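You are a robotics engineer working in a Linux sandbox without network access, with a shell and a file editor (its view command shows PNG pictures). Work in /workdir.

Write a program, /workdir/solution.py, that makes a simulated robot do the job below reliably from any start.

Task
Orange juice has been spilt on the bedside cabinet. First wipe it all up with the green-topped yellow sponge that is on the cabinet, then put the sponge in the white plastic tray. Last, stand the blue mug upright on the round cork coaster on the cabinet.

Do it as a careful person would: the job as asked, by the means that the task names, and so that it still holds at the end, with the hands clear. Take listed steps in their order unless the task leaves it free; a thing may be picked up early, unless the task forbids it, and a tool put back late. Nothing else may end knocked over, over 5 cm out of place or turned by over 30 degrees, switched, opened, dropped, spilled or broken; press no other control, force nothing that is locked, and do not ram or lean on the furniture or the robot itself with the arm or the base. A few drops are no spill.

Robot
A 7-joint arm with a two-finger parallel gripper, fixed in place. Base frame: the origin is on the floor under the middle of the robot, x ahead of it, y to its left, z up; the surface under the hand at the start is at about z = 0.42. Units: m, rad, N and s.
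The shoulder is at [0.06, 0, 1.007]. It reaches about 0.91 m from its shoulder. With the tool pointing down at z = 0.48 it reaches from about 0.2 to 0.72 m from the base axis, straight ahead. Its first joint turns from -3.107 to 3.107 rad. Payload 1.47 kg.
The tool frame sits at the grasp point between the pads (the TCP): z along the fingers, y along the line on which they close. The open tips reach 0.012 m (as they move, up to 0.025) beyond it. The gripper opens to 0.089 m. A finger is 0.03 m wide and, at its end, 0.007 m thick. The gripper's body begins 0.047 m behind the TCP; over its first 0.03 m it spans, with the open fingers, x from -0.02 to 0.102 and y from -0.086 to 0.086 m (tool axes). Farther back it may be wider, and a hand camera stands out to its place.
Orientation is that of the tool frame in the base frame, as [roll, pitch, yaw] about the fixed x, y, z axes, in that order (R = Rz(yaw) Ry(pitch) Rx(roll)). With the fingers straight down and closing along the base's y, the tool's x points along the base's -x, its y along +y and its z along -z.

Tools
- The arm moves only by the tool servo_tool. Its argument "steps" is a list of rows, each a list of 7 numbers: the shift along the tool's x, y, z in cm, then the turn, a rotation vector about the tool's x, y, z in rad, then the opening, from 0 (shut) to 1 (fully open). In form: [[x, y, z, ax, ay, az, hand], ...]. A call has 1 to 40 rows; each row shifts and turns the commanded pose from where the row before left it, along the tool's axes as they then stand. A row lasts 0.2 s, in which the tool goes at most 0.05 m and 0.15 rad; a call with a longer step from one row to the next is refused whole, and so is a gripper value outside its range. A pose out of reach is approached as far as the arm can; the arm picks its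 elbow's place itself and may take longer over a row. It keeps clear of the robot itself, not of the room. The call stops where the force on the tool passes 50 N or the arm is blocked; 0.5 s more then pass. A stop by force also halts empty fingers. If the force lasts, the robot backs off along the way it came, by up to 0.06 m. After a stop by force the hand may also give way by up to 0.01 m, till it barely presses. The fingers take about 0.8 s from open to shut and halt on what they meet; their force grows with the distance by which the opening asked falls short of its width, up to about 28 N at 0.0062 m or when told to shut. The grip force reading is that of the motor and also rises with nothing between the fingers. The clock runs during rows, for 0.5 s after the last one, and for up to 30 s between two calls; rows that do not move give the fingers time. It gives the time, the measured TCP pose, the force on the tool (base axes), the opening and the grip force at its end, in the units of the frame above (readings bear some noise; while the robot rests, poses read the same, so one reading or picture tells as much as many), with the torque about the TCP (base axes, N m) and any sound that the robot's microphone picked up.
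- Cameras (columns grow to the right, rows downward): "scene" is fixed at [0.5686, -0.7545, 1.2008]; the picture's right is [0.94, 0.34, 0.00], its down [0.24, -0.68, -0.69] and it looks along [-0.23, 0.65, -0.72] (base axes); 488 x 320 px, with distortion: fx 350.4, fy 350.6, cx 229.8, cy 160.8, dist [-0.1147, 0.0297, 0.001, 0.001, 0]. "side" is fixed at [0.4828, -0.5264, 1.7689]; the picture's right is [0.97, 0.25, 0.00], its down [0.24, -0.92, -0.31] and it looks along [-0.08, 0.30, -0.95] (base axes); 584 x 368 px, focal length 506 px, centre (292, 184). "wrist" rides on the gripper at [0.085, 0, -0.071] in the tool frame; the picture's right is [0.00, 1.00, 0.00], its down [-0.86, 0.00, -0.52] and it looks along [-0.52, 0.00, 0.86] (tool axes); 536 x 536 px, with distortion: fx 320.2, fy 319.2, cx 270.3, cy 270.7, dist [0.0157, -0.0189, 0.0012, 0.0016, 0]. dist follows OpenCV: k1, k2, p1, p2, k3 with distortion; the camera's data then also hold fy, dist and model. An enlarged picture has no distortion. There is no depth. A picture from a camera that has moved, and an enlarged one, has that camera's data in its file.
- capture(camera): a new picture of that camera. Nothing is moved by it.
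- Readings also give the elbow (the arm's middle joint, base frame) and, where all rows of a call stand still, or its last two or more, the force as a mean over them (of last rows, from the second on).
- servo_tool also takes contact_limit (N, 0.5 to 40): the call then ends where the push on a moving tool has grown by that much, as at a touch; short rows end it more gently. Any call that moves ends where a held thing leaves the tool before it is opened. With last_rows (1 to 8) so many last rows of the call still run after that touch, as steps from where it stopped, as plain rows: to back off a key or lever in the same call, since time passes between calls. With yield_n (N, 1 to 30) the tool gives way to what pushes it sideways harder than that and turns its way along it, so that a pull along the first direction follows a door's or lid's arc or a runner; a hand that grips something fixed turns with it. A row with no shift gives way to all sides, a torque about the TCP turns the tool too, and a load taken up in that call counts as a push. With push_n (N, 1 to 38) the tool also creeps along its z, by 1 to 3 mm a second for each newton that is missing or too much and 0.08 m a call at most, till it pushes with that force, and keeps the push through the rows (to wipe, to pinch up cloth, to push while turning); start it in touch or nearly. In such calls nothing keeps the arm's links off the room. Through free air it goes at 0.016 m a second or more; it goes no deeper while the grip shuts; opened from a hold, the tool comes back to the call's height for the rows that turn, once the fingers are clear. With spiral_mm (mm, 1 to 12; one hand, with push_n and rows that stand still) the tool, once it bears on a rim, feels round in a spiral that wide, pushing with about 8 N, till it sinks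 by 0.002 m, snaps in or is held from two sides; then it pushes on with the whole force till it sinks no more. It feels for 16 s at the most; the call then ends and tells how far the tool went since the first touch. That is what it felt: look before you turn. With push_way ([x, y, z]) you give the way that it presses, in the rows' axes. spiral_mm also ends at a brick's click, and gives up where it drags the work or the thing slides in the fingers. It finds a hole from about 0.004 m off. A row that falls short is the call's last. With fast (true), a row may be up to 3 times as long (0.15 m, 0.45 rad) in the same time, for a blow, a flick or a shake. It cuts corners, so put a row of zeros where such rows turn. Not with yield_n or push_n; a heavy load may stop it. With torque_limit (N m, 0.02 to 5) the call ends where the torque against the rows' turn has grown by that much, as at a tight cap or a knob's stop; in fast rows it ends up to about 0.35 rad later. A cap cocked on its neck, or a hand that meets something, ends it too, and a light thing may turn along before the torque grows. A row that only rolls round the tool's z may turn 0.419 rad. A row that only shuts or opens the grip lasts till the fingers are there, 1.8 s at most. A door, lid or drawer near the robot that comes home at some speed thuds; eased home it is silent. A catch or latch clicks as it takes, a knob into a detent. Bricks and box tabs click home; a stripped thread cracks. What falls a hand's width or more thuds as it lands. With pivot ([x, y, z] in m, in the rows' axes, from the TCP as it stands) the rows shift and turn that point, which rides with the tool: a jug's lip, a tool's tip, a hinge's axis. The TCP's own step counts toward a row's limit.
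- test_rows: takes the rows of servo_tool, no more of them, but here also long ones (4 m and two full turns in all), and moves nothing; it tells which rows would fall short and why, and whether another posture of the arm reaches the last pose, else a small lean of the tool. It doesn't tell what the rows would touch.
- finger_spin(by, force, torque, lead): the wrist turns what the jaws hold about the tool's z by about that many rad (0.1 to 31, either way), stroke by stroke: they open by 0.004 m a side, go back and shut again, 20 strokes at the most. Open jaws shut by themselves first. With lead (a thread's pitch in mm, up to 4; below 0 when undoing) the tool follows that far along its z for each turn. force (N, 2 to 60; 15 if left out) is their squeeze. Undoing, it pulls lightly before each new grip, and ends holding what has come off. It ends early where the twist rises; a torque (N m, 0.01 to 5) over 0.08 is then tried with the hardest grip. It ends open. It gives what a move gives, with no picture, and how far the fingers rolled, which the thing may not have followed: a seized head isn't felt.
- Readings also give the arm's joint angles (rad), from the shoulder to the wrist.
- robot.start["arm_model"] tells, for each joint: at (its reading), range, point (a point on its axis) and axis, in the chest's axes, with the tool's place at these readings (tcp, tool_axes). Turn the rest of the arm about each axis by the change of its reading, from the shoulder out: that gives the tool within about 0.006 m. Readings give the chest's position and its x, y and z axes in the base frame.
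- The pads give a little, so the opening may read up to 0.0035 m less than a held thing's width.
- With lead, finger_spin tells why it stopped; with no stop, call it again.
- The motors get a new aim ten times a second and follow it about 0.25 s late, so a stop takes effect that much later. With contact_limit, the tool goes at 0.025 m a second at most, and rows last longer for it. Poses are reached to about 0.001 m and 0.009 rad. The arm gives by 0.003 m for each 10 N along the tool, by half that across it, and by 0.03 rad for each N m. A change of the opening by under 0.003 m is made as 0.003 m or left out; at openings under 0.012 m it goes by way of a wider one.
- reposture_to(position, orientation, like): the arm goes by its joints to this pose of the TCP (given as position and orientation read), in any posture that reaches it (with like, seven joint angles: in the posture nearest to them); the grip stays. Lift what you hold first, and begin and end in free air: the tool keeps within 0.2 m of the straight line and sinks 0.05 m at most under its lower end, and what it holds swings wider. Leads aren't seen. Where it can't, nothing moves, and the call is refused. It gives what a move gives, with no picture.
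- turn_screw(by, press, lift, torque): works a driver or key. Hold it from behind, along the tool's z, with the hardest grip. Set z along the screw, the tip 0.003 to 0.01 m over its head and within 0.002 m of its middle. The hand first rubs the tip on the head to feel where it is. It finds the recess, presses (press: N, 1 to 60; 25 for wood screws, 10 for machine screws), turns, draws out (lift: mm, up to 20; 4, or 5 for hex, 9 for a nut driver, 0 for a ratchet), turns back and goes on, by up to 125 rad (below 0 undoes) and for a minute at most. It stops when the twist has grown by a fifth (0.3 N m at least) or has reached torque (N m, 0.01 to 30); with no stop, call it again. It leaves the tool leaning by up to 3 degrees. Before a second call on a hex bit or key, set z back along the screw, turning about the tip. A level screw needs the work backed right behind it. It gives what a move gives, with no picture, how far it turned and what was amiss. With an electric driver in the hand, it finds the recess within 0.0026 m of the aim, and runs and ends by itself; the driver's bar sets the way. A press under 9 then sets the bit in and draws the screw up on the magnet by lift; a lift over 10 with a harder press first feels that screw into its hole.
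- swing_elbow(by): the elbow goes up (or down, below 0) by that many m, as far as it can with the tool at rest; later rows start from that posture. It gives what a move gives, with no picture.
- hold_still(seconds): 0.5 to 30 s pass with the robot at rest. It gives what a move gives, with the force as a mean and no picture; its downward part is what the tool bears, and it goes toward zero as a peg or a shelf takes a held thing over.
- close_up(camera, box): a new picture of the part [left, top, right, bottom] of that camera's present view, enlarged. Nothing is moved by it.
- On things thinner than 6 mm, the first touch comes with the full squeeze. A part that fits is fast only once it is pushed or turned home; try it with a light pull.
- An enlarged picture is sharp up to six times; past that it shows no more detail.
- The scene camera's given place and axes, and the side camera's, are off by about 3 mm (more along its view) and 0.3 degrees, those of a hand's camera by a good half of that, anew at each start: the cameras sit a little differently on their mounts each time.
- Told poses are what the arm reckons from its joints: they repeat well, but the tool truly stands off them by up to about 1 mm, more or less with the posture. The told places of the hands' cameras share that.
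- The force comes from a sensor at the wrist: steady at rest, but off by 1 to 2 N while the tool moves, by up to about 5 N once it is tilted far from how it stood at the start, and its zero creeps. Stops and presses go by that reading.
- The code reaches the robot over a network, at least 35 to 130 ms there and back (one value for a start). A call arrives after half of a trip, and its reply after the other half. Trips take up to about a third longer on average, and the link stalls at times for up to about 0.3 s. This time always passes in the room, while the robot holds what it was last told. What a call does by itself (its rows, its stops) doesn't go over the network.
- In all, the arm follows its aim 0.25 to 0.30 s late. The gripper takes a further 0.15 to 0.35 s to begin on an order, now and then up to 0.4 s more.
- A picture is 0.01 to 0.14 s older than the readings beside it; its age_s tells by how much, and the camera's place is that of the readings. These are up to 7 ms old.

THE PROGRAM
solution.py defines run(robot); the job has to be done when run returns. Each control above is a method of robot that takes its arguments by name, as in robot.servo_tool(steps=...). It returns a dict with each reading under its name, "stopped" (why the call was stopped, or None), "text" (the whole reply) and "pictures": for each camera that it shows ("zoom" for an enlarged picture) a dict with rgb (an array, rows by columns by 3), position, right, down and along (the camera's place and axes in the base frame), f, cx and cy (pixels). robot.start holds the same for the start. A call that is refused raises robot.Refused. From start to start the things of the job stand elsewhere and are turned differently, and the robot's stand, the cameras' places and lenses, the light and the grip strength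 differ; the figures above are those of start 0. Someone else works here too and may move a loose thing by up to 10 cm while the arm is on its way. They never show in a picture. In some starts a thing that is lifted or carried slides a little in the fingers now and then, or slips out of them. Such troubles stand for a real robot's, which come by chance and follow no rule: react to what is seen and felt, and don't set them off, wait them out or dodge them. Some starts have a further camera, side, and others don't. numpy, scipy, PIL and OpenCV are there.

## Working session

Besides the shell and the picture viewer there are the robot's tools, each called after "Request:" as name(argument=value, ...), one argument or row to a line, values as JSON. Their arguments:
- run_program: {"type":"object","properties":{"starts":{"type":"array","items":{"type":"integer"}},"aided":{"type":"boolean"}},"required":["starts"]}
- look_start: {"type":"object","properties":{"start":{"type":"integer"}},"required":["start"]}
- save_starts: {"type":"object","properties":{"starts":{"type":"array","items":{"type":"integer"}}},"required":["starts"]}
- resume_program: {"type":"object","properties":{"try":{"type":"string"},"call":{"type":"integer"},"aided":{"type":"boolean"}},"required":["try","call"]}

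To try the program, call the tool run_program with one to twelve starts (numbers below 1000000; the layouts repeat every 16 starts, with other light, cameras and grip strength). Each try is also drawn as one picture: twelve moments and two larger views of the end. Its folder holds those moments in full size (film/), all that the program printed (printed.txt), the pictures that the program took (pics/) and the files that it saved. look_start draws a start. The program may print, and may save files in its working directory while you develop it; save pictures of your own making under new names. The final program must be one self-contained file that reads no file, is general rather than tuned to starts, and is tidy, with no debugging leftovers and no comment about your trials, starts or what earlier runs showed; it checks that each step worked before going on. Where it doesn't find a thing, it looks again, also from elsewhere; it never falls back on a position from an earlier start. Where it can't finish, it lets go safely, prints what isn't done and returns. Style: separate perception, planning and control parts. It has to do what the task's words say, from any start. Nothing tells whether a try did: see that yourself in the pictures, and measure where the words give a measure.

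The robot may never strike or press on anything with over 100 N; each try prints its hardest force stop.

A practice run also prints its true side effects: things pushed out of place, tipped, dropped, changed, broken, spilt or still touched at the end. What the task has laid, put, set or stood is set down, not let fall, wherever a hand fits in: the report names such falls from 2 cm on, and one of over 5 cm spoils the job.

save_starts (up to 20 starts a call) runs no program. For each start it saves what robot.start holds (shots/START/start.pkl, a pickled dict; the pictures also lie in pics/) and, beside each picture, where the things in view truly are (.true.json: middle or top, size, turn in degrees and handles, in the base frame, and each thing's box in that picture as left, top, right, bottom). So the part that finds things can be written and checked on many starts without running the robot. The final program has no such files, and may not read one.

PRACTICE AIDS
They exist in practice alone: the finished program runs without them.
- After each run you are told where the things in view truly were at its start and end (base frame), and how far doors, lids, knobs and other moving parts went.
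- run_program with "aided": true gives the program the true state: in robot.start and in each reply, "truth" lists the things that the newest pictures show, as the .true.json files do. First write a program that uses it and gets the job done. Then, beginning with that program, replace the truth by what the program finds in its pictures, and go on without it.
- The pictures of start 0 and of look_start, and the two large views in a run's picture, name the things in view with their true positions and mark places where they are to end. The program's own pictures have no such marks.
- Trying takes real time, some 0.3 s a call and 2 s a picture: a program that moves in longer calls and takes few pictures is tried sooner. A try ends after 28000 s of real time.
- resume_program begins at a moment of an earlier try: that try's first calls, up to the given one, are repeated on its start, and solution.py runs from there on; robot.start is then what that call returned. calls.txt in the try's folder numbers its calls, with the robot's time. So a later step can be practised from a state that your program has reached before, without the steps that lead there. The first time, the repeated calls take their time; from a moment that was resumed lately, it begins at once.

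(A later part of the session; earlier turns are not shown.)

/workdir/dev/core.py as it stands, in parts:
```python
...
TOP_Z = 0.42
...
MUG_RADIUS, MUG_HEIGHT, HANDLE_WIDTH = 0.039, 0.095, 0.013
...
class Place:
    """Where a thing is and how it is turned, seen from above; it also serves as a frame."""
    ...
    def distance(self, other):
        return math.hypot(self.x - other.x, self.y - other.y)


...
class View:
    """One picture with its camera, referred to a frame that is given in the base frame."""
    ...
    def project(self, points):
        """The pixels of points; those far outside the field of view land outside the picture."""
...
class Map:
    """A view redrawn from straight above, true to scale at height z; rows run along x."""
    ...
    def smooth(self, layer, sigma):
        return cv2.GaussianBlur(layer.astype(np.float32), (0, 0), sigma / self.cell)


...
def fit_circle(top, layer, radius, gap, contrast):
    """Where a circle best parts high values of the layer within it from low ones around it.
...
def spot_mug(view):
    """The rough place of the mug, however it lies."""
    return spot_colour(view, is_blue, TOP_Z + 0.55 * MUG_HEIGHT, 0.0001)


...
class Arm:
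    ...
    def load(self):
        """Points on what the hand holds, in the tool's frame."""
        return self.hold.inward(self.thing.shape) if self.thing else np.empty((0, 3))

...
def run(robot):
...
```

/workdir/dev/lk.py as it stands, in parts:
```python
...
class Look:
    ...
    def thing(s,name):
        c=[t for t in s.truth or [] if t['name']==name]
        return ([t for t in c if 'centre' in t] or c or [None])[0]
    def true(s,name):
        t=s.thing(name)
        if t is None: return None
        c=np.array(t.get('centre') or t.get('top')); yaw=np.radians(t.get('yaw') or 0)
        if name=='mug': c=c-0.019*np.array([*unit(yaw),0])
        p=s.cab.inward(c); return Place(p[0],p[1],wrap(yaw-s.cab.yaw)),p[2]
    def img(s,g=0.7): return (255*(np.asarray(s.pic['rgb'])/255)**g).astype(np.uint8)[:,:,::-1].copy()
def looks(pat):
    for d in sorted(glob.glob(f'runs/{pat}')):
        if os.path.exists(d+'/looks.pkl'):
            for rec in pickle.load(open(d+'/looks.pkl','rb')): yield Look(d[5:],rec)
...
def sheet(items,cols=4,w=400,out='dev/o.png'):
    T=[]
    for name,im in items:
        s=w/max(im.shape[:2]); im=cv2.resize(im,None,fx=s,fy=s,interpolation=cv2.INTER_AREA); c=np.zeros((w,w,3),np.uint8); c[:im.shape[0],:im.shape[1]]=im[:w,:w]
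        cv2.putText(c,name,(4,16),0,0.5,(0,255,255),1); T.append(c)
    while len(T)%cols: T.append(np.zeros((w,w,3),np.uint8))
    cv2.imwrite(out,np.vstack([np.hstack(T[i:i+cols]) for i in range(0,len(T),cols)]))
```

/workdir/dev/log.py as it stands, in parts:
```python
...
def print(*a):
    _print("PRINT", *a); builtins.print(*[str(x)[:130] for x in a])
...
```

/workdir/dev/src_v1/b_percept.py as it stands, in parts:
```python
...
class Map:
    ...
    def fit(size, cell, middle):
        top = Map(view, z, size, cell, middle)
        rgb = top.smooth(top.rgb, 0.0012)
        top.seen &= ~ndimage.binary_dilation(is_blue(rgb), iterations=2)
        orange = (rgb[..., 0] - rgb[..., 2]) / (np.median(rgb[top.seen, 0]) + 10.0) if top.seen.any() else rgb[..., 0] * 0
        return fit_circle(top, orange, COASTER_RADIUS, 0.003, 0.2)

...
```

```bash
cd /workdir && awk '/^6[0-9] /{p=1} p' runs/021_start5/log.txt | cut -c1-190 | head -32; echo; awk '/^6[2-9] /{p=1} p' runs/021_start7/log.txt | grep -v "look_at" | cut -c1-190 | head -64
python3 - <<'E'
import sys; sys.path.insert(0,'dev')
from lk import *
items=[(f'{l.run[4:]} {l.n} {l.who[5:25]}',l.img()) for l in looks('021_start5') if 60<l.n<90][:6]+[(f'{l.run[4:]} {l.n} {l.who[5:25]}',l.img()) for l in looks('021_start7') if 60<l.n<141 and l.cam=='wrist']
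sheet(items[:24],6,300)
E
```

```text
60 t109 _follow2<move<travel n6 [-0.156 -0.157 0.711 h-60 l-0.00] o0.0888 g0 F[-0.2, 0.0, -0.5] J[-0.6, 0.2, -0.2, 2.8, 0.3, 0.1, -0.1] W0.153 
61 look<look_at<right_mug wrist 
62 t113 _follow2<move<travel n15 [-0.069 -0.132 0.710 h-0 l-0.00] o0.0888 g0 F[0.0, -0.1, -0.3] J[-0.6, 0.2, -0.0, 2.7, 0.0, 0.2, -0.7] W0.162 
63 t115 _follow2<move<travel n6 [-0.142 -0.132 0.710 h0 l0.00] o0.0888 g0 F[0.2, 0.1, -0.2] J[-0.8, 0.2, -0.0, 2.9, 0.0, 0.1, -0.9] W0.151 
64 look<look_at<right_mug wrist 
65 t118 _follow2<move<travel n11 [-0.069 -0.117 0.711 h30 l-0.00] o0.0888 g0 F[-0.3, -0.1, -0.4] J[-0.7, 0.2, 0.1, 2.7, -0.1, 0.2, -1.1] W0.163 
66 t120 _follow2<move<travel n6 [-0.145 -0.116 0.709 h30 l0.00] o0.0888 g0 F[0.3, -0.2, -0.2] J[-0.9, 0.1, 0.1, 2.9, -0.1, 0.1, -1.3] W0.151 
67 look<look_at<right_mug wrist 
68 t128 _follow2<move<travel n15 [-0.071 -0.198 0.710 h3 l-0.52] o0.0888 g0 F[-1.0, 1.2, 0.0] J[-0.9, 0.9, -0.0, 1.6, 0.1, 1.5, -0.8] W0.134 
69 t131 _follow2<move<travel n12 [-0.137 -0.198 0.515 h3 l-0.52] o0.0888 g0 F[-1.2, 0.9, -0.1] J[-0.9, 1.3, -0.0, 1.5, 0.1, 1.2, -0.9] W0.066 
70 look<take_fallen_mug<right_mug wrist 
71 t141 _follow2<feel<reach_round n21 [-0.168 -0.142 0.469 h3 l-0.51] o0.0888 g1 F[-1.4, 0.7, 1.1] J[-0.9, 1.4, -0.0, 1.7, 0.1, 1.0, -0.9] W0.027 stopped in row 21: the force on the tool cha
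72 t142 _follow2<feel<reach_round n2 [-0.168 -0.142 0.469 h3 l-0.51] o0.0888 g1 F[-1.2, 0.9, 0.6] J[-0.9, 1.4, -0.0, 1.7, 0.1, 1.0, -0.9] W0.027 stopped in row 2: the force on the tool chang
73 t144 _follow2<grip<take_fallen_mug n3 [-0.166 -0.145 0.472 h3 l-0.50] o0.0779 g28 F[-0.3, -0.5, 11.5] J[-0.9, 1.4, -0.0, 1.7, 0.1, 1.0, -0.9] W0.028 
      MOVED mug [-0.157, -0.122, 0.47] 67.0 tilt 89
74 t147 _follow2<move<take_fallen_mug n9 [-0.167 -0.140 0.572 h3 l-0.51] o0.0779 g27 F[-0.9, 0.7, -2.7] J[-0.9, 1.0, -0.0, 1.9, 0.1, 1.0, -0.9] W0.096 
      MOVED sponge [0.004, 0.015, 0.444] None tilt None
      truth mug [-0.158, -0.118, 0.569] 68.0 tilt 90
75 t151 _follow2<move<travel n14 [-0.071 0.100 0.572 h39 l-0.42] o0.0779 g28 F[-1.0, 0.7, -2.8] J[-0.4, 1.0, 0.2, 2.1, 0.0, 0.8, -0.7] W0.109 
      truth mug [-0.076, 0.124, 0.569] 108.0 tilt 95
76 t154 _follow2<move<travel n10 [-0.118 0.275 0.571 h39 l-0.42] o0.0779 g27 F[-1.0, 0.8, -2.7] J[-0.1, 1.0, 0.4, 2.2, 0.1, 0.6, -0.5] W0.159 
      truth mug [-0.124, 0.298, 0.568] 108.0 tilt 95
77 t158 _follow2<feel<set_down n16 [-0.117 0.274 0.512 h39 l-0.42] o0.0779 g27 F[-1.0, 0.8, -2.5] J[-0.1, 1.2, 0.4, 2.1, 0.1, 0.6, -0.5] W0.159 
      truth mug [-0.123, 0.298, 0.509] 108.0 tilt 95
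78 t160 _follow2<feel<set_down n8 [-0.118 0.274 0.487 h39 l-0.42] o0.0779 g28 F[-0.9, 0.8, -2.4] J[-0.1, 1.3, 0.4, 2.0, 0.1, 0.5, -0.5] W0.156 
      truth mug [-0.124, 0.298, 0.484] 108.0 tilt 95
79 t162 _follow2<feel<set_down n10 [-0.118 0.275 0.476 h39 l-0.42] o0.0779 g27 F[-0.9, 0.5, -2.7] J[-0.1, 1.3, 0.4, 2.0, 0.1, 0.5, -0.5] W0.151 stopped in row 5: the force on the tool change
      truth mug [-0.124, 0.298, 0.472] 108.0 tilt 90
80 t163 _follow2<feel<set_down n7 [-0.118 0.275 0.472 h39 l-0.42] o0.0779 g27 F[-0.7, 1.0, -2.6] J[-0.1, 1.3, 0.3, 2.0, 0.1, 0.5, -0.5] W0.147 stopped in row 3: the force on the tool changed
81 t165 _follow2<grip<release n3 [-0.119 0.275 0.472 h39 l-0.42] o0.0888 g0 F[-1.7, 1.2, 1.3] J[-0.1, 1.3, 0.4, 2.0, 0.1, 0.5, -0.5] W0.147 
      MOVED mug [-0.128, 0.308, 0.465] 108.0 tilt 89
82 t168 _follow2<feel<set_down n14 [-0.119 0.274 0.522 h39 l-0.42] o0.0884 g0 F[-0.8, 0.9, 0.3] J[-0.1, 1.2, 0.4, 2.1, 0.1, 0.6, -0.5] W0.158 

62 t108 _follow2<move<travel n4 [-0.041 -0.257 0.710 h0 l-0.00] o0.0883 g0 F[0.3, 0.0, -0.1] J[-0.8, 0.6, 0.1, 2.0, -0.1, 0.5, -0.6] W0.236 
64 t112 _follow2<move<travel n17 [-0.040 -0.227 0.709 h90 l-0.01] o0.0888 g0 F[0.2, -0.1, -0.3] J[-1.1, 0.6, 0.4, 2.1, -0.5, 0.5, -1.9] W0.254 
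66 t115 _follow2<move<travel n5 [-0.072 -0.226 0.710 h90 l-0.00] o0.0888 g0 F[0.4, 0.2, -0.2] J[-0.9, 0.5, 0.2, 2.2, -0.2, 0.4, -2.1] W0.232 
68 t128 _follow2<move<travel n39 [-0.069 -0.261 0.711 h-167 l0.09] o0.0888 g0 F[0.1, 0.2, 0.0] J[-0.1, 0.9, -0.8, 1.8, 0.7, 1.0, 1.7] W0.194 
69 t129 straighten<travel<take_fallen_mug n0 [-0.069 -0.261 0.711 h-167 l0.09] o0.0888 g0 F[-0.1, 0.2, 0.1] J[-0.4, 0.7, -0.4, 1.8, 0.4, 0.9, 1.9] W0.203 
70 t130 straighten<travel<take_fallen_mug n0 [-0.069 -0.261 0.711 h-167 l0.09] o0.0888 g0 F[0.2, 0.1, 0.0] J[-0.6, 0.7, -0.2, 1.8, 0.2, 0.9, 2.0] W0.209 
71 t132 _follow2<move<travel n9 [-0.057 -0.277 0.535 h-167 l0.09] o0.0883 g0 F[0.1, 0.2, 0.0] J[-0.6, 1.2, -0.2, 1.5, 0.3, 0.7, 1.9] W0.109 
72 look<take_fallen_mug<right_mug wrist 
73 t142 _follow2<feel<reach_round n21 [-0.066 -0.261 0.460 h-168 l-0.05] o0.0883 g0 F[0.2, 0.4, 0.3] J[-0.8, 1.3, -0.0, 1.5, 0.4, 0.5, 1.8] W0.027 
74 t143 _follow2<grip<take_fallen_mug n3 [-0.066 -0.261 0.460 h-168 l-0.05] o0.0771 g28 F[0.4, -0.1, 0.1] J[-0.8, 1.3, -0.0, 1.5, 0.4, 0.5, 1.8] W0.028 
75 t146 _follow2<move<take_fallen_mug n10 [-0.067 -0.260 0.569 h-168 l-0.06] o0.0771 g27 F[0.1, 0.3, -3.0] J[-0.7, 1.0, -0.0, 1.8, 0.4, 0.5, 1.8] W0.117 
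      truth mug [-0.073, -0.245, 0.574] 104.0 tilt 89
76 t155 _follow2<move<travel n40 [-0.040 0.246 0.568 h114 l0.06] o0.0765 g26 F[0.1, 0.2, -3.0] J[1.0, 1.3, -0.8, 2.1, -1.2, -0.8, -0.1] W0.168 
      truth mug [-0.025, 0.255, 0.57] 23.0 tilt 86
77 t156 _follow2<move<travel n3 [-0.040 0.259 0.568 h121 l0.06] o0.0765 g26 F[0.2, 0.2, -3.2] J[1.0, 1.3, -0.8, 2.0, -1.2, -0.8, -0.1] W0.159 
      truth mug [-0.027, 0.271, 0.57] 31.0 tilt 86
78 t158 straighten<travel<park n0 [-0.040 0.259 0.568 h121 l0.07] o0.0765 g26 F[0.2, 0.1, -2.6] J[0.5, 1.0, -0.3, 2.1, -1.1, -0.4, -0.6] W0.191 
79 t159 _follow2<move<travel n5 [-0.091 0.280 0.563 h121 l0.07] o0.0765 g26 F[0.1, 0.2, -3.1] J[0.7, 1.0, -0.4, 2.3, -0.9, -0.5, -0.7] W0.132 
      truth mug [-0.077, 0.291, 0.565] 31.0 tilt 86
80 t163 _follow2<feel<set_down n16 [-0.090 0.280 0.504 h121 l0.07] o0.0765 g26 F[0.1, 0.1, -3.0] J[0.8, 1.2, -0.4, 2.2, -0.8, -0.6, -0.7] W0.125 
      truth mug [-0.076, 0.292, 0.506] 31.0 tilt 86
81 t166 _follow2<feel<set_down n8 [-0.090 0.280 0.479 h121 l0.07] o0.0765 g26 F[0.1, 0.2, -3.1] J[0.7, 1.3, -0.4, 2.1, -0.7, -0.6, -0.7] W0.123 
      truth mug [-0.076, 0.291, 0.481] 30.0 tilt 86
82 t167 _follow2<feel<set_down n10 [-0.090 0.280 0.465 h121 l0.07] o0.0765 g27 F[0.3, 0.2, -3.0] J[0.7, 1.4, -0.4, 2.1, -0.7, -0.6, -0.7] W0.123 stopped in row 5: the force on the tool chang
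      truth mug [-0.076, 0.291, 0.468] 30.0 tilt 88
83 t168 _follow2<feel<set_down n7 [-0.089 0.280 0.464 h121 l0.07] o0.0765 g26 F[0.2, 0.2, -3.2] J[0.7, 1.4, -0.4, 2.0, -0.7, -0.6, -0.7] W0.123 stopped in row 2: the force on the tool change
84 t170 _follow2<grip<release n3 [-0.089 0.280 0.465 h121 l0.07] o0.0888 g0 F[1.1, 0.3, 0.5] J[0.7, 1.4, -0.4, 2.0, -0.7, -0.6, -0.7] W0.123 
      MOVED mug [-0.069, 0.294, 0.463] 29.0 tilt 89
85 t173 _follow2<feel<set_down n14 [-0.090 0.280 0.514 h121 l0.07] o0.0888 g0 F[0.0, 0.2, 0.0] J[0.7, 1.2, -0.4, 2.2, -0.8, -0.6, -0.7] W0.123 
      MOVED mug [-0.048, 0.305, 0.452] 27.0 tilt 89
86 look<right_mug<stand_mug scene 
87 t176 _follow2<move<travel n9 [-0.090 0.282 0.710 h121 l0.07] o0.0888 g0 F[0.0, 0.1, -0.2] J[-0.1, 0.4, 0.4, 2.5, -1.1, 0.0, -0.8] W0.184 
89 t180 _follow2<move<travel n6 [-0.063 0.358 0.710 h120 l-0.00] o0.0888 g0 F[0.2, 0.1, 0.0] J[0.4, 0.5, 0.2, 2.2, -0.3, 0.4, -1.3] W0.202 
91 t188 _follow2<move<travel n36 [-0.069 0.260 0.709 h-90 l-0.00] o0.0888 g0 F[-0.3, 0.2, -0.1] J[1.0, 0.4, -0.5, 2.4, 0.6, 0.4, 1.6] W0.227 
93 t191 _follow2<move<travel n4 [-0.055 0.265 0.709 h-90 l-0.00] o0.0888 g0 F[0.0, 0.2, -0.2] J[0.4, 0.4, 0.0, 2.4, -0.0, 0.3, 2.0] W0.226 
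95 t195 _follow2<move<travel n17 [-0.039 0.260 0.710 h0 l-0.00] o0.0888 g0 F[0.1, 0.1, -0.2] J[0.1, 0.5, 0.3, 2.3, -0.4, 0.4, 0.7] W0.217 
96 t197 _follow2<move<travel n5 [-0.025 0.295 0.710 h-0 l0.00] o0.0888 g0 F[0.0, -0.2, -0.3] J[0.1, 0.5, 0.3, 2.2, -0.4, 0.4, 0.8] W0.198 
98 t201 _follow2<move<travel n18 [-0.040 0.260 0.710 h90 l-0.00] o0.0888 g0 F[0.1, -0.2, 0.0] J[-0.3, 0.5, 0.6, 2.3, -0.7, 0.5, -0.6] W0.197 
100 t204 _follow2<move<travel n6 [-0.055 0.325 0.710 h90 l-0.00] o0.0888 g0 F[0.2, 0.1, -0.1] J[0.3, 0.5, 0.3, 2.3, -0.3, 0.4, -0.8] W0.208 
102 t212 _follow2<move<travel n13 [-0.039 0.224 0.710 h121 l0.58] o0.0888 g0 F[-0.3, 0.3, -0.1] J[-0.9, 0.9, 0.9, 2.4, -0.2, 0.4, -2.0] W0.227 
103 t215 _follow2<move<travel n10 [-0.041 0.223 0.526 h121 l0.58] o0.0888 g0 F[-0.3, 0.1, 0.2] J[-0.6, 1.3, 0.6, 2.1, -0.4, 0.2, -2.1] W0.182 
104 look<take_fallen_mug<right_mug wrist 
105 t224 _follow2<feel<reach_round n21 [-0.047 0.271 0.464 h122 l0.59] o0.0888 g0 F[-0.3, 0.5, 0.0] J[-0.5, 1.5, 0.6, 1.9, -0.3, 0.2, -2.1] W0.116 
106 t227 _follow2<grip<take_fallen_mug n3 [-0.047 0.271 0.465 h122 l0.59] o0.0795 g28 F[-0.8, -1.2, 3.2] J[-0.5, 1.5, 0.5, 1.9, -0.3, 0.1, -2.1] W0.117 
107 t229 _follow2<move<take_fallen_mug n9 [-0.047 0.271 0.568 h122 l0.59] o0.0784 g25 F[-0.4, 0.2, -2.8] J[-0.6, 1.2, 0.6, 2.1, -0.3, 0.2, -2.0] W0.194 
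      truth mug [-0.045, 0.305, 0.552] 24.0 tilt 85
108 t238 _follow2<move<travel n35 [-0.069 0.260 0.603 h-80 l-1.01] o0.0784 g25 F[-0.3, 0.5, -3.0] J[0.4, 1.0, -0.4, 2.0, 1.6, 1.3, 0.1] W0.184 
      truth mug [-0.087, 0.276, 0.574] 157.0 tilt 7
109 t239 _follow2<move<travel n5 [-0.060 0.295 0.603 h-80 l-1.00] o0.0784 g25 F[-0.4, 0.5, -2.9] J[0.5, 1.0, -0.3, 2.0, 1.6, 1.3, 0.2] W0.178 
      truth mug [-0.077, 0.312, 0.573] 157.0 tilt 6
110 t243 _follow2<feel<set_down n16 [-0.059 0.294 0.543 h-80 l-1.00] o0.0784 g25 F[-0.4, 0.4, -2.7] J[0.4, 1.2, -0.3, 1.9, 1.7, 1.3, 0.1] W0.175 
      truth mug [-0.077, 0.31, 0.513] 157.0 tilt 6
111 t246 _follow2<feel<set_down n8 [-0.060 0.295 0.517 h-80 l-1.00] o0.0784 g26 F[-0.3, 0.6, -2.8] J[0.4, 1.3, -0.3, 1.8, 1.7, 1.3, 0.1] W0.175 
      truth mug [-0.077, 0.312, 0.488] 157.0 tilt 6
112 t248 _follow2<feel<set_down n10 [-0.059 0.295 0.501 h-80 l-1.00] o0.0784 g24 F[-0.3, 0.3, -2.8] J[0.4, 1.3, -0.3, 1.7, 1.7, 1.3, 0.1] W0.168 stopped in row 6: the force on the tool chang
      truth mug [-0.076, 0.311, 0.471] 156.0 tilt 5
113 t248 _follow2<feel<set_down n6 [-0.059 0.295 0.500 h-80 l-1.00] o0.0784 g24 F[-0.3, 0.4, -2.9] J[0.4, 1.3, -0.3, 1.7, 1.7, 1.3, 0.1] W0.166 stopped in row 2: the force on the tool change
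114 t250 _follow2<grip<release n3 [-0.059 0.295 0.501 h-80 l-1.00] o0.0888 g0 F[-0.5, 0.4, 0.1] J[0.4, 1.3, -0.3, 1.7, 1.7, 1.3, 0.1] W0.167 
115 t254 _follow2<feel<set_down n14 [-0.059 0.295 0.550 h-80 l-1.00] o0.0888 g0 F[-0.2, 0.5, 0.2] J[0.4, 1.2, -0.3, 1.9, 1.6, 1.3, 0.1] W0.175 
116 look<right_mug<stand_mug scene 
117 t256 _follow2<move<travel n8 [-0.060 0.294 0.710 h-80 l-1.00] o0.0888 g0 F[-0.4, 0.4, 0.3] J[0.5, 0.7, -0.4, 2.2, 1.5, 1.3, 0.3] W0.184 
118 t259 _follow2<move<travel n11 [-0.084 0.301 0.710 h-80 l-0.00] o0.0888 g0 F[0.1, 0.1, -0.2] J[1.3, 0.5, -0.7, 2.4, 0.8, 0.5, 1.4] W0.215 
120 t260 _follow2<move<travel n3 [-0.083 0.301 0.710 h-80 l-0.00] o0.0888 g0 F[0.1, 0.0, -0.1] J[1.3, 0.5, -0.7, 2.4, 0.8, 0.5, 1.4] W0.215 
122 t263 _follow2<move<travel n5 [-0.115 0.301 0.710 h-90 l-0.00] o0.0888 g0 F[0.0, -0.1, -0.1] J[1.0, 0.4, -0.4, 2.5, 0.4, 0.3, 1.8] W0.190 
```

View /workdir/dev/o.png

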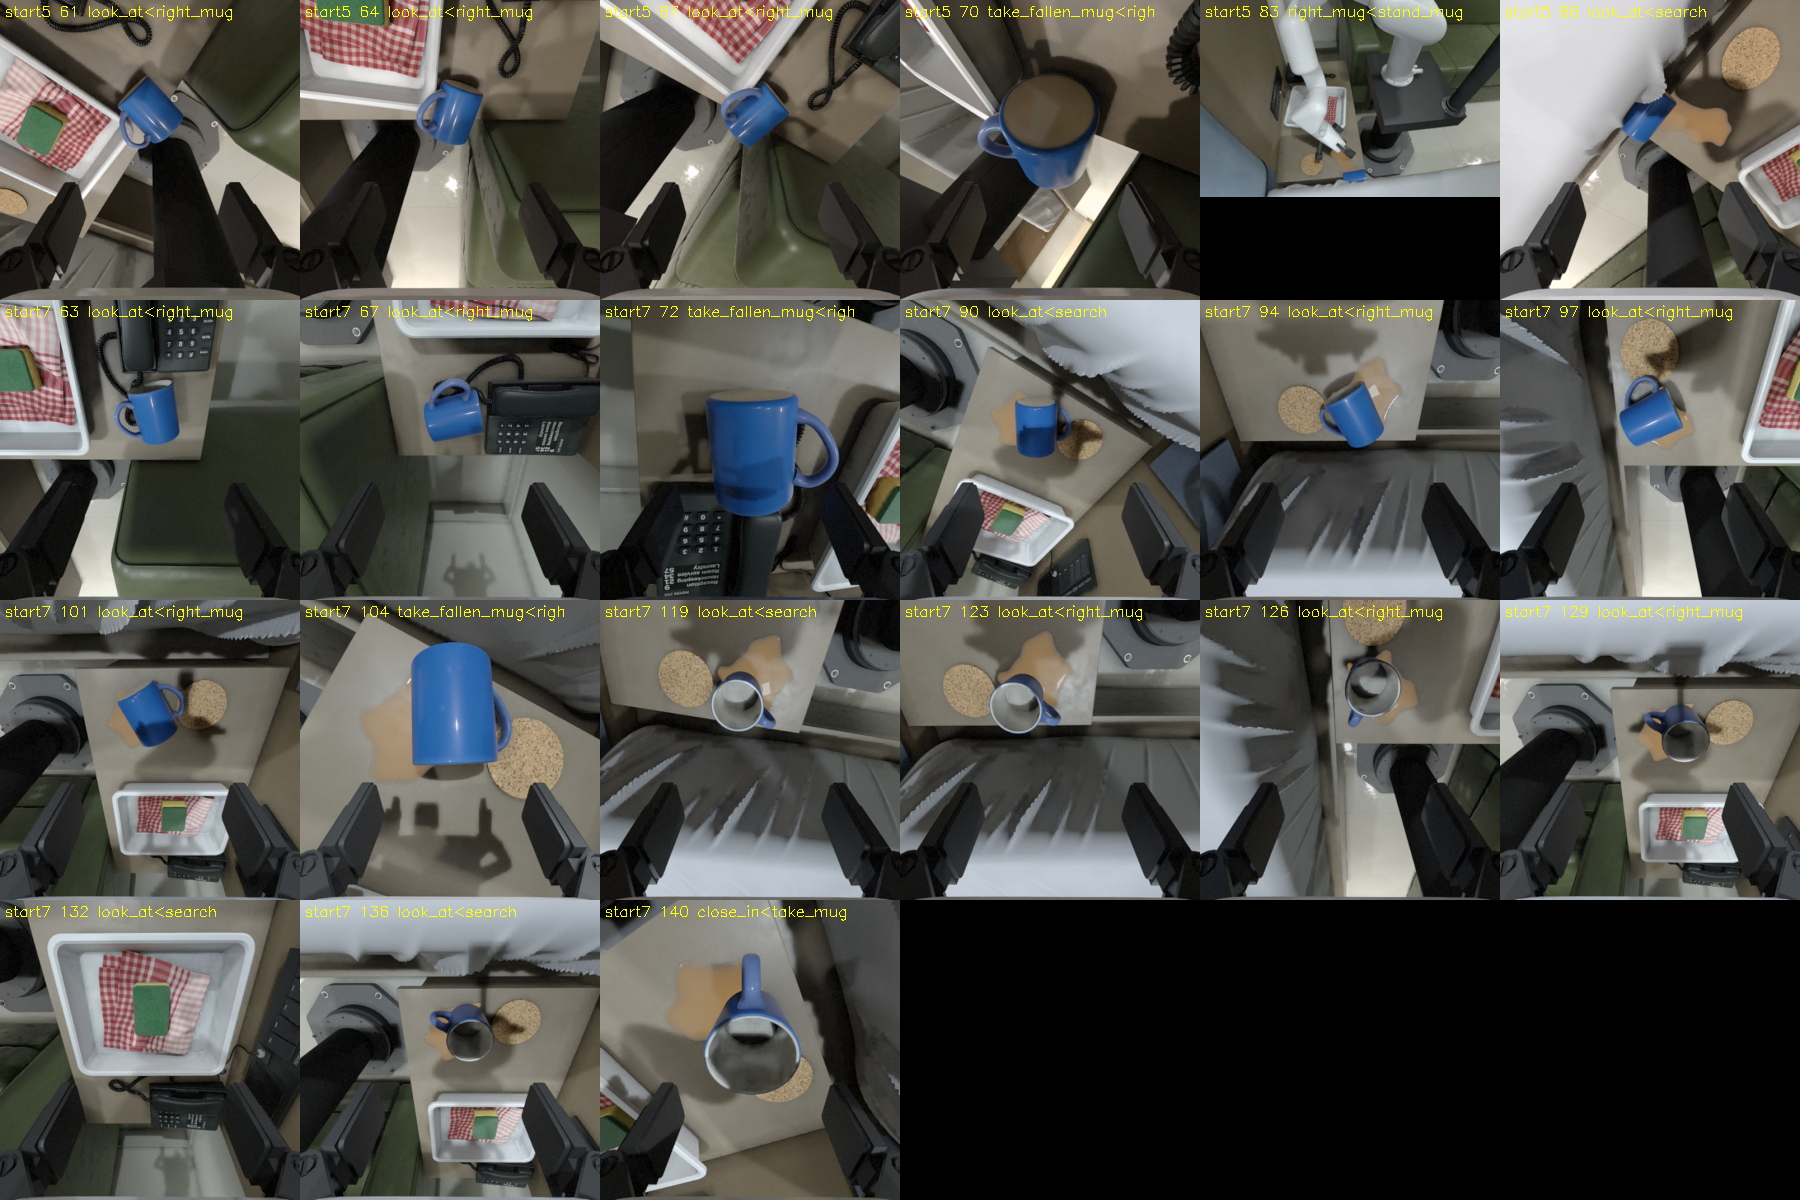

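```bash
cd /workdir && cat > dev/t14.py <<'E'
import sys; sys.path.insert(0,'dev')
from lk import *
def rim(view, near, floor, mode):
    for size, cell, gap, radii in ((0.25, 0.0008, 0.002, (0.0385, 0.04)), (0.1, 0.0004, 0.0016, (0.0375, 0.0385, 0.0395, 0.0405))):
        top = Map(view, floor + MUG_HEIGHT - 0.001, (size, size), cell, replace(near, yaw=0.0))
        level = np.log(top.rgb + 8.0)
        whiteness = top.smooth(1.5 * level[..., 0] - 0.5 * level[..., 2], 0.0006)
        near, quality, share = max((fit_circle(top, whiteness, radius, gap, 0.3) for radius in radii), key=lambda fit: fit[1] * fit[2])
    return near,quality,share,top
rows=[];items=[]
for pat in ('017_*','018_*','021_*'):
  for l in looks(pat):
    t=l.thing('mug')
    if l.cam!='wrist' or l.hold or not t or (t.get('tilt') or 0)>2: continue
    if not ('close_in<take_mug' in l.who or 'stand_mug' in l.who or 'right_mug' in l.who): continue
    m,z=l.true('mug'); floor=z-0.0475
    p,q,s,top=rim(l.view,m,round(floor,3),0)
    rows.append((q,s,p.distance(m),l.run,l.n,l.who[5:30]))
    if q<0.62: items.append((f'{l.run[4:]} {l.n} {q:.2f}',(255*(top.rgb/255)**0.7).astype(np.uint8)[:,:,::-1].copy()))
rows.sort()
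for r in rows[:16]: print('%.2f %.2f %.4f'%r[:3],*r[3:])
print(len(rows),np.percentile([r[0] for r in rows],(25,50,75)),np.percentile([r[2] for r in rows],(50,90,100)))
sheet(items[:12],6,280)
E
python3 dev/t14.py
```

```text
0.43 1.00 0.0795 021_start7 169 close_in<take_mug
0.44 1.00 0.0812 021_start7 140 close_in<take_mug
0.44 1.00 0.0796 021_start7 257 close_in<take_mug
0.45 1.00 0.0796 021_start7 315 close_in<take_mug
0.45 1.00 0.0800 021_start7 198 close_in<take_mug
0.45 1.00 0.0796 021_start7 227 close_in<take_mug
0.46 1.00 0.0795 021_start7 286 close_in<take_mug
0.72 1.00 0.0013 021_start7 126 look_at<right_mug
0.80 1.00 0.0043 017_start15 83 look_at<stand_mug
0.81 1.00 0.0737 021_start7 129 look_at<right_mug
0.87 1.00 0.0012 018_start5 79 look_at<stand_mug
0.87 1.00 0.0011 021_start7 272 look_at<right_mug
0.87 1.00 0.0011 021_start7 184 look_at<right_mug
0.87 1.00 0.0011 021_start7 243 look_at<right_mug
0.87 1.00 0.0009 021_start7 155 look_at<right_mug
0.88 1.00 0.0028 017_start6 61 close_in<take_mug
74 [0.88032979 0.95009585 0.99933392] [0.0022084  0.07888184 0.0812197 ]
```

View /workdir/dev/o.png

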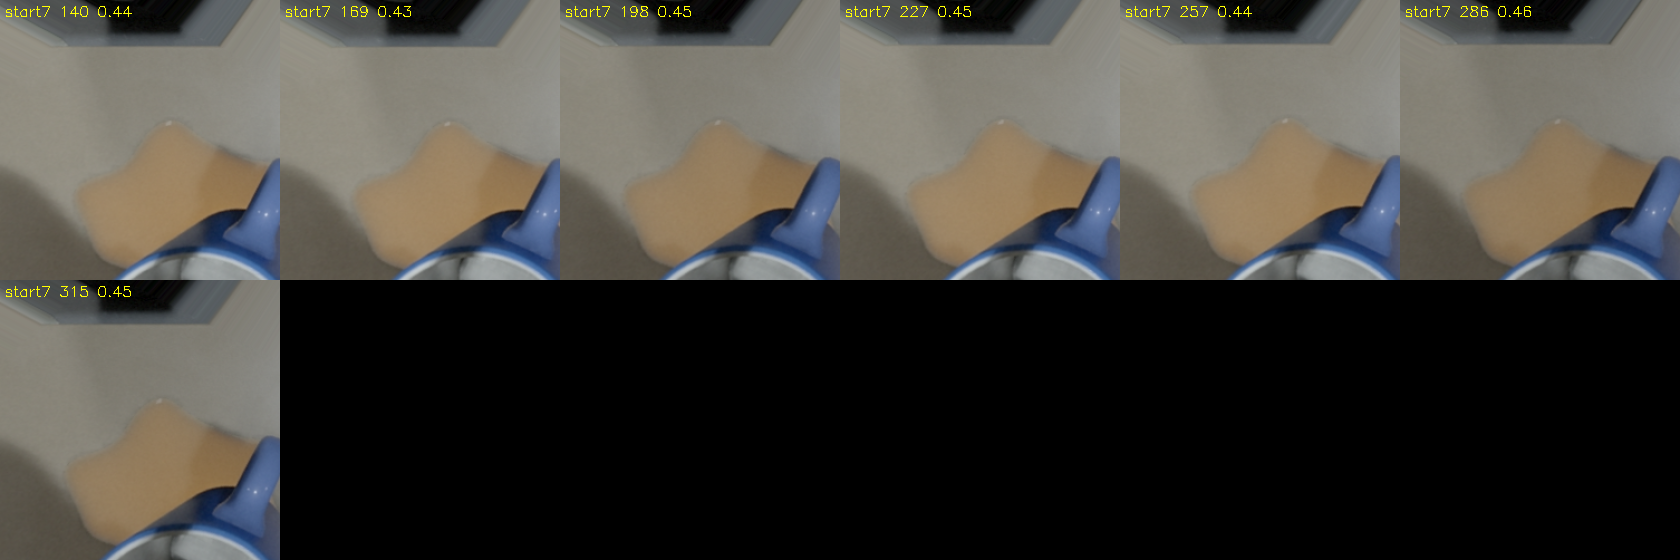

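```bash
cd /workdir && cat > dev/t15.py <<'E'
import sys; sys.path.insert(0,'dev')
from lk import *
D=[]
for pat in ('016_*','017_*','018_*','019_*','021_*','014_*','015_*'):
  for l in looks(pat):
    t=l.thing('mug')
    if l.cam!='wrist' or l.hold or not t or 'centre' not in t or (t.get('tilt') or 0)>2: continue
    if not ('take_mug' in l.who or 'mug' in l.who or '_stand2' in l.who): continue
    if l.run=='021_start7' and l.n>141: continue
    m,z=l.true('mug'); v=l.view
    u=v.project((m.x,m.y,z+0.047))
    if u.min()<40 or u.max()>496: continue
    D.append((l.run,l.n,l.who,v,m,round(z-0.0475,3)))
print(len(D))
pickle.dump([(a,b,c,dict(v.__dict__,rgb=v.rgb.astype(np.uint8)),astuple(m),f) for a,b,c,v,m,f in D],open('dev/rims.pkl','wb'))
items=[]
for run,n,who,v,m,f in [d for d in D if d[0]=='021_start7'][-5:]+D[::9][:7]:
    top=Map(v,f+MUG_HEIGHT-0.001,(0.11,0.11),0.0004,replace(m,yaw=0))
    lv=np.log(top.rgb+8); b=lv[...,2]-lv[...,0]
    items+=[(f'{run[4:]} {n}',(255*(top.rgb/255)**0.7).astype(np.uint8)[:,:,::-1].copy()),('',np.repeat(np.clip(128+b*160,0,255).astype(np.uint8)[...,None],3,2))]
sheet(items,6,280)
E
python3 dev/t15.py
```

```text
142
```

View /workdir/dev/o.png

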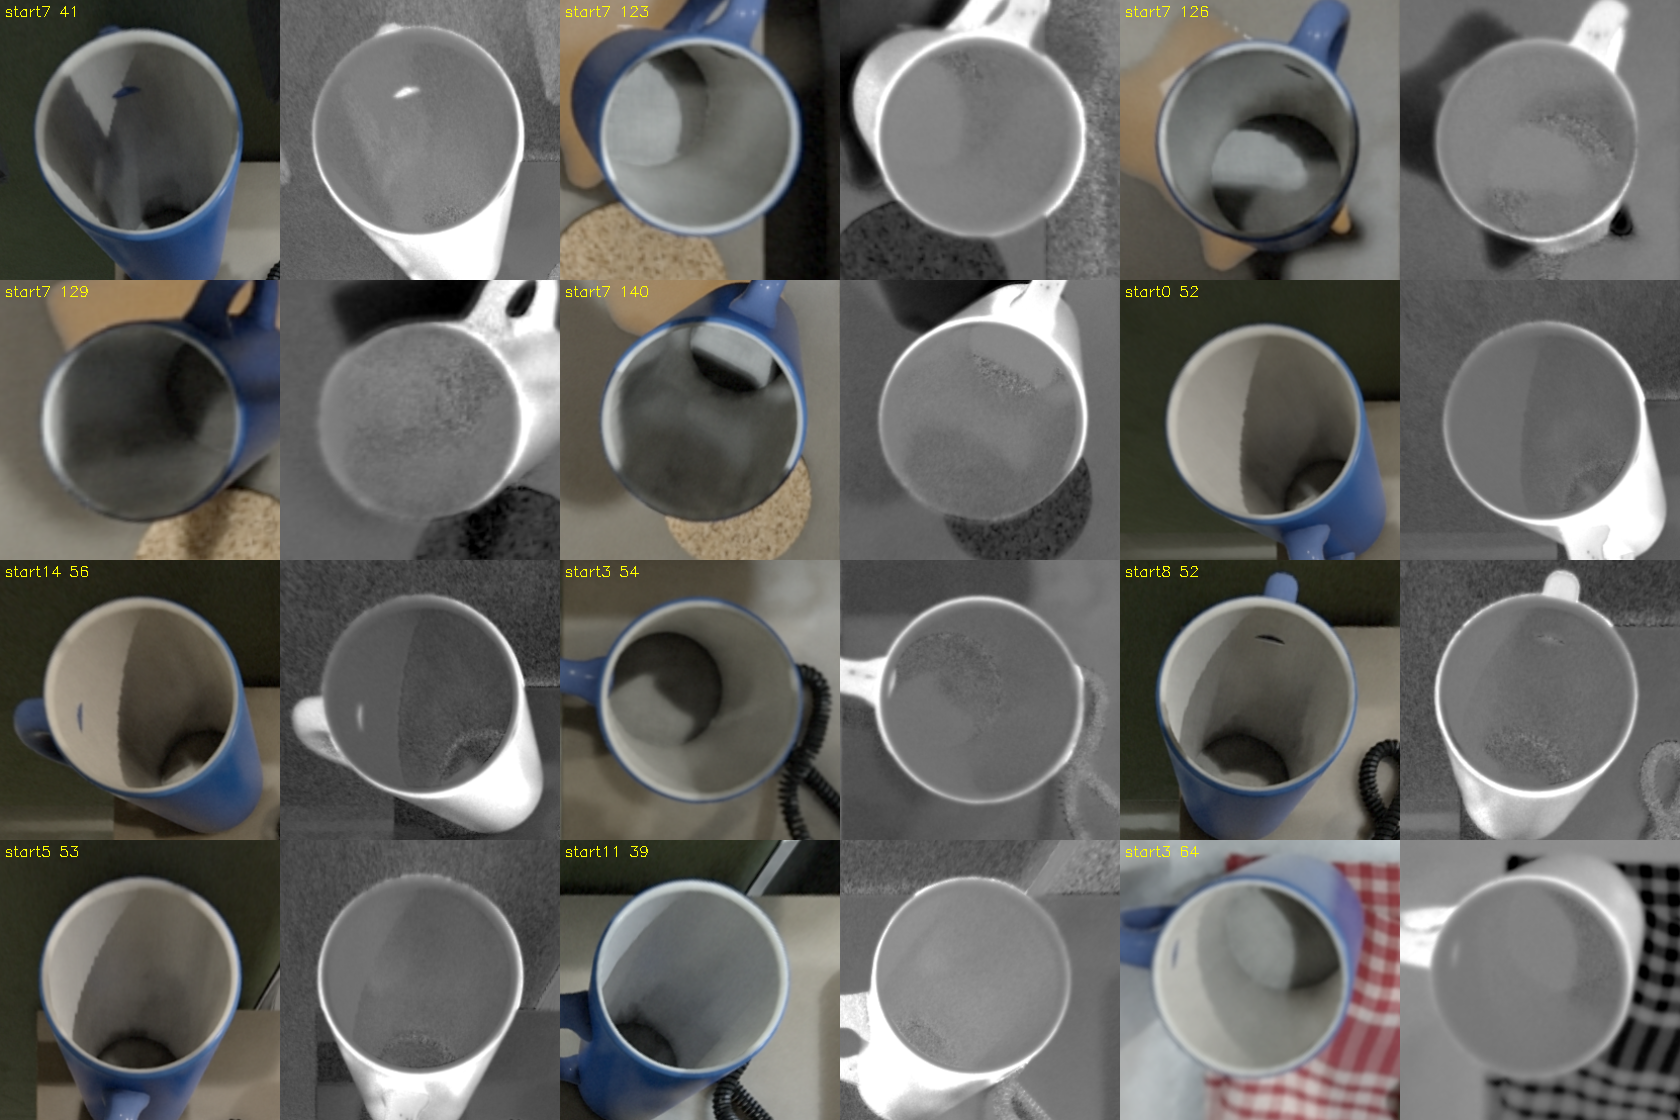

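```bash
cd /workdir && cat > dev/t16.py <<'E'
import sys; sys.path.insert(0,'dev')
from lk import *
def rim(view, near, floor, mode):
    if mode==0: stages=((0.25, 0.0008, 0.002, (0.0385, 0.04)), (0.1, 0.0004, 0.0016, (0.0375, 0.0385, 0.0395, 0.0405)))
    else: stages=((0.25, 0.0008, 0.002, (0.0372, 0.0384)), (0.1, 0.0004, mode[2], (0.037, 0.038, 0.039, 0.04)))
    for size, cell, gap, radii in stages:
        top = Map(view, floor + MUG_HEIGHT - 0.001, (size, size), cell, replace(near, yaw=0.0))
        level = np.log(top.rgb + 8.0)
        if mode==0: layer = top.smooth(1.5 * level[..., 0] - 0.5 * level[..., 2], 0.0006); c=0.3
        else:
            w=top.smooth(level[...,0]-level[...,2],0.0005); layer=np.minimum(w,np.median(w)+mode[1]); c=mode[0]
        near, quality, share = max((fit_circle(top, layer, radius, gap, c) for radius in radii), key=lambda fit: fit[1] * fit[2])
    return near,quality,share
D=[]
for a,b,c,d,m,f in pickle.load(open('dev/rims.pkl','rb')):
    v=View.__new__(View); v.__dict__=dict(d,rgb=d['rgb'].astype(np.float32)); D.append((a,b,c,v,Place(*m),f))
N=[(l.run,l.n,l.view) for l in looks('019_*') if l.cam=='wrist' and l.n>50 and l.thing('mug') and l.thing('mug')['tilt']>30]
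for mode in eval(sys.argv[1]):
    R=[]
    for run,n,who,v,m,f in D:
        p,q,s=rim(v,spot_mug(v) or m,f,mode); R.append((q,s,p.distance(m),run,n,*(p.xy-m.xy)))
    R.sort(); e=np.array([r[2] for r in R]); q=np.array([r[0] for r in R])
    neg=sorted(rim(v,spot_mug(v),TOP_Z,mode)[1] for _,_,v in N)
    print(mode,'q',np.round(np.percentile(q,(0,5,25,50)),2),'err',np.round(np.percentile(e,(50,90,97,100))*1000,1),'neg',np.round(neg[-6:],2))
    print('   ',[(round(r[0],2),round(r[2]*1000),r[3][:3]+r[3][9:],r[4]) for r in R[:4]+[r for r in R if r[2]>0.006]])
E
python3 dev/t16.py "[0,(0.15,0.0,0.0016),(0.25,0.05,0.0016),(0.15,0.05,0.0012)]"
```

```text
0 q [0.41 0.85 0.93 0.98] err [  1.9   3.7   4.7 112.7] neg [0.49 0.5  0.5  0.51 0.53 0.57]
    [(0.41, 113, '0217', 129), (0.42, 82, '0193', 60), (0.43, 107, '0193', 52), (0.44, 81, '0217', 140), (0.41, 113, '0217', 129), (0.42, 82, '0193', 60), (0.43, 107, '0193', 52), (0.44, 81, '0217', 140)]
(0.15, 0.0, 0.0016) q [0.53 0.74 0.86 0.92] err [2.  3.6 4.2 5.2] neg [0.4  0.4  0.42 0.43 0.44 0.44]
    [(0.53, 2, '0217', 129), (0.69, 1, '0173', 83), (0.71, 1, '0217', 126), (0.71, 1, '0217', 140)]
(0.25, 0.05, 0.0016) q [0.47 0.67 0.78 0.83] err [1.9 3.7 4.2 5.1] neg [0.35 0.37 0.37 0.4  0.4  0.42]
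    [(0.47, 2, '0217', 129), (0.56, 4, '01415', 254), (0.6, 1, '0217', 126), (0.62, 2, '0193', 60)]
(0.15, 0.05, 0.0012) q [0.55 0.74 0.84 0.9 ] err [2.1 3.7 4.4 5.2] neg [0.4  0.41 0.41 0.42 0.43 0.44]
    [(0.55, 2, '0217', 129), (0.66, 4, '01415', 254), (0.7, 1, '0217', 140), (0.72, 2, '0193', 60)]
```

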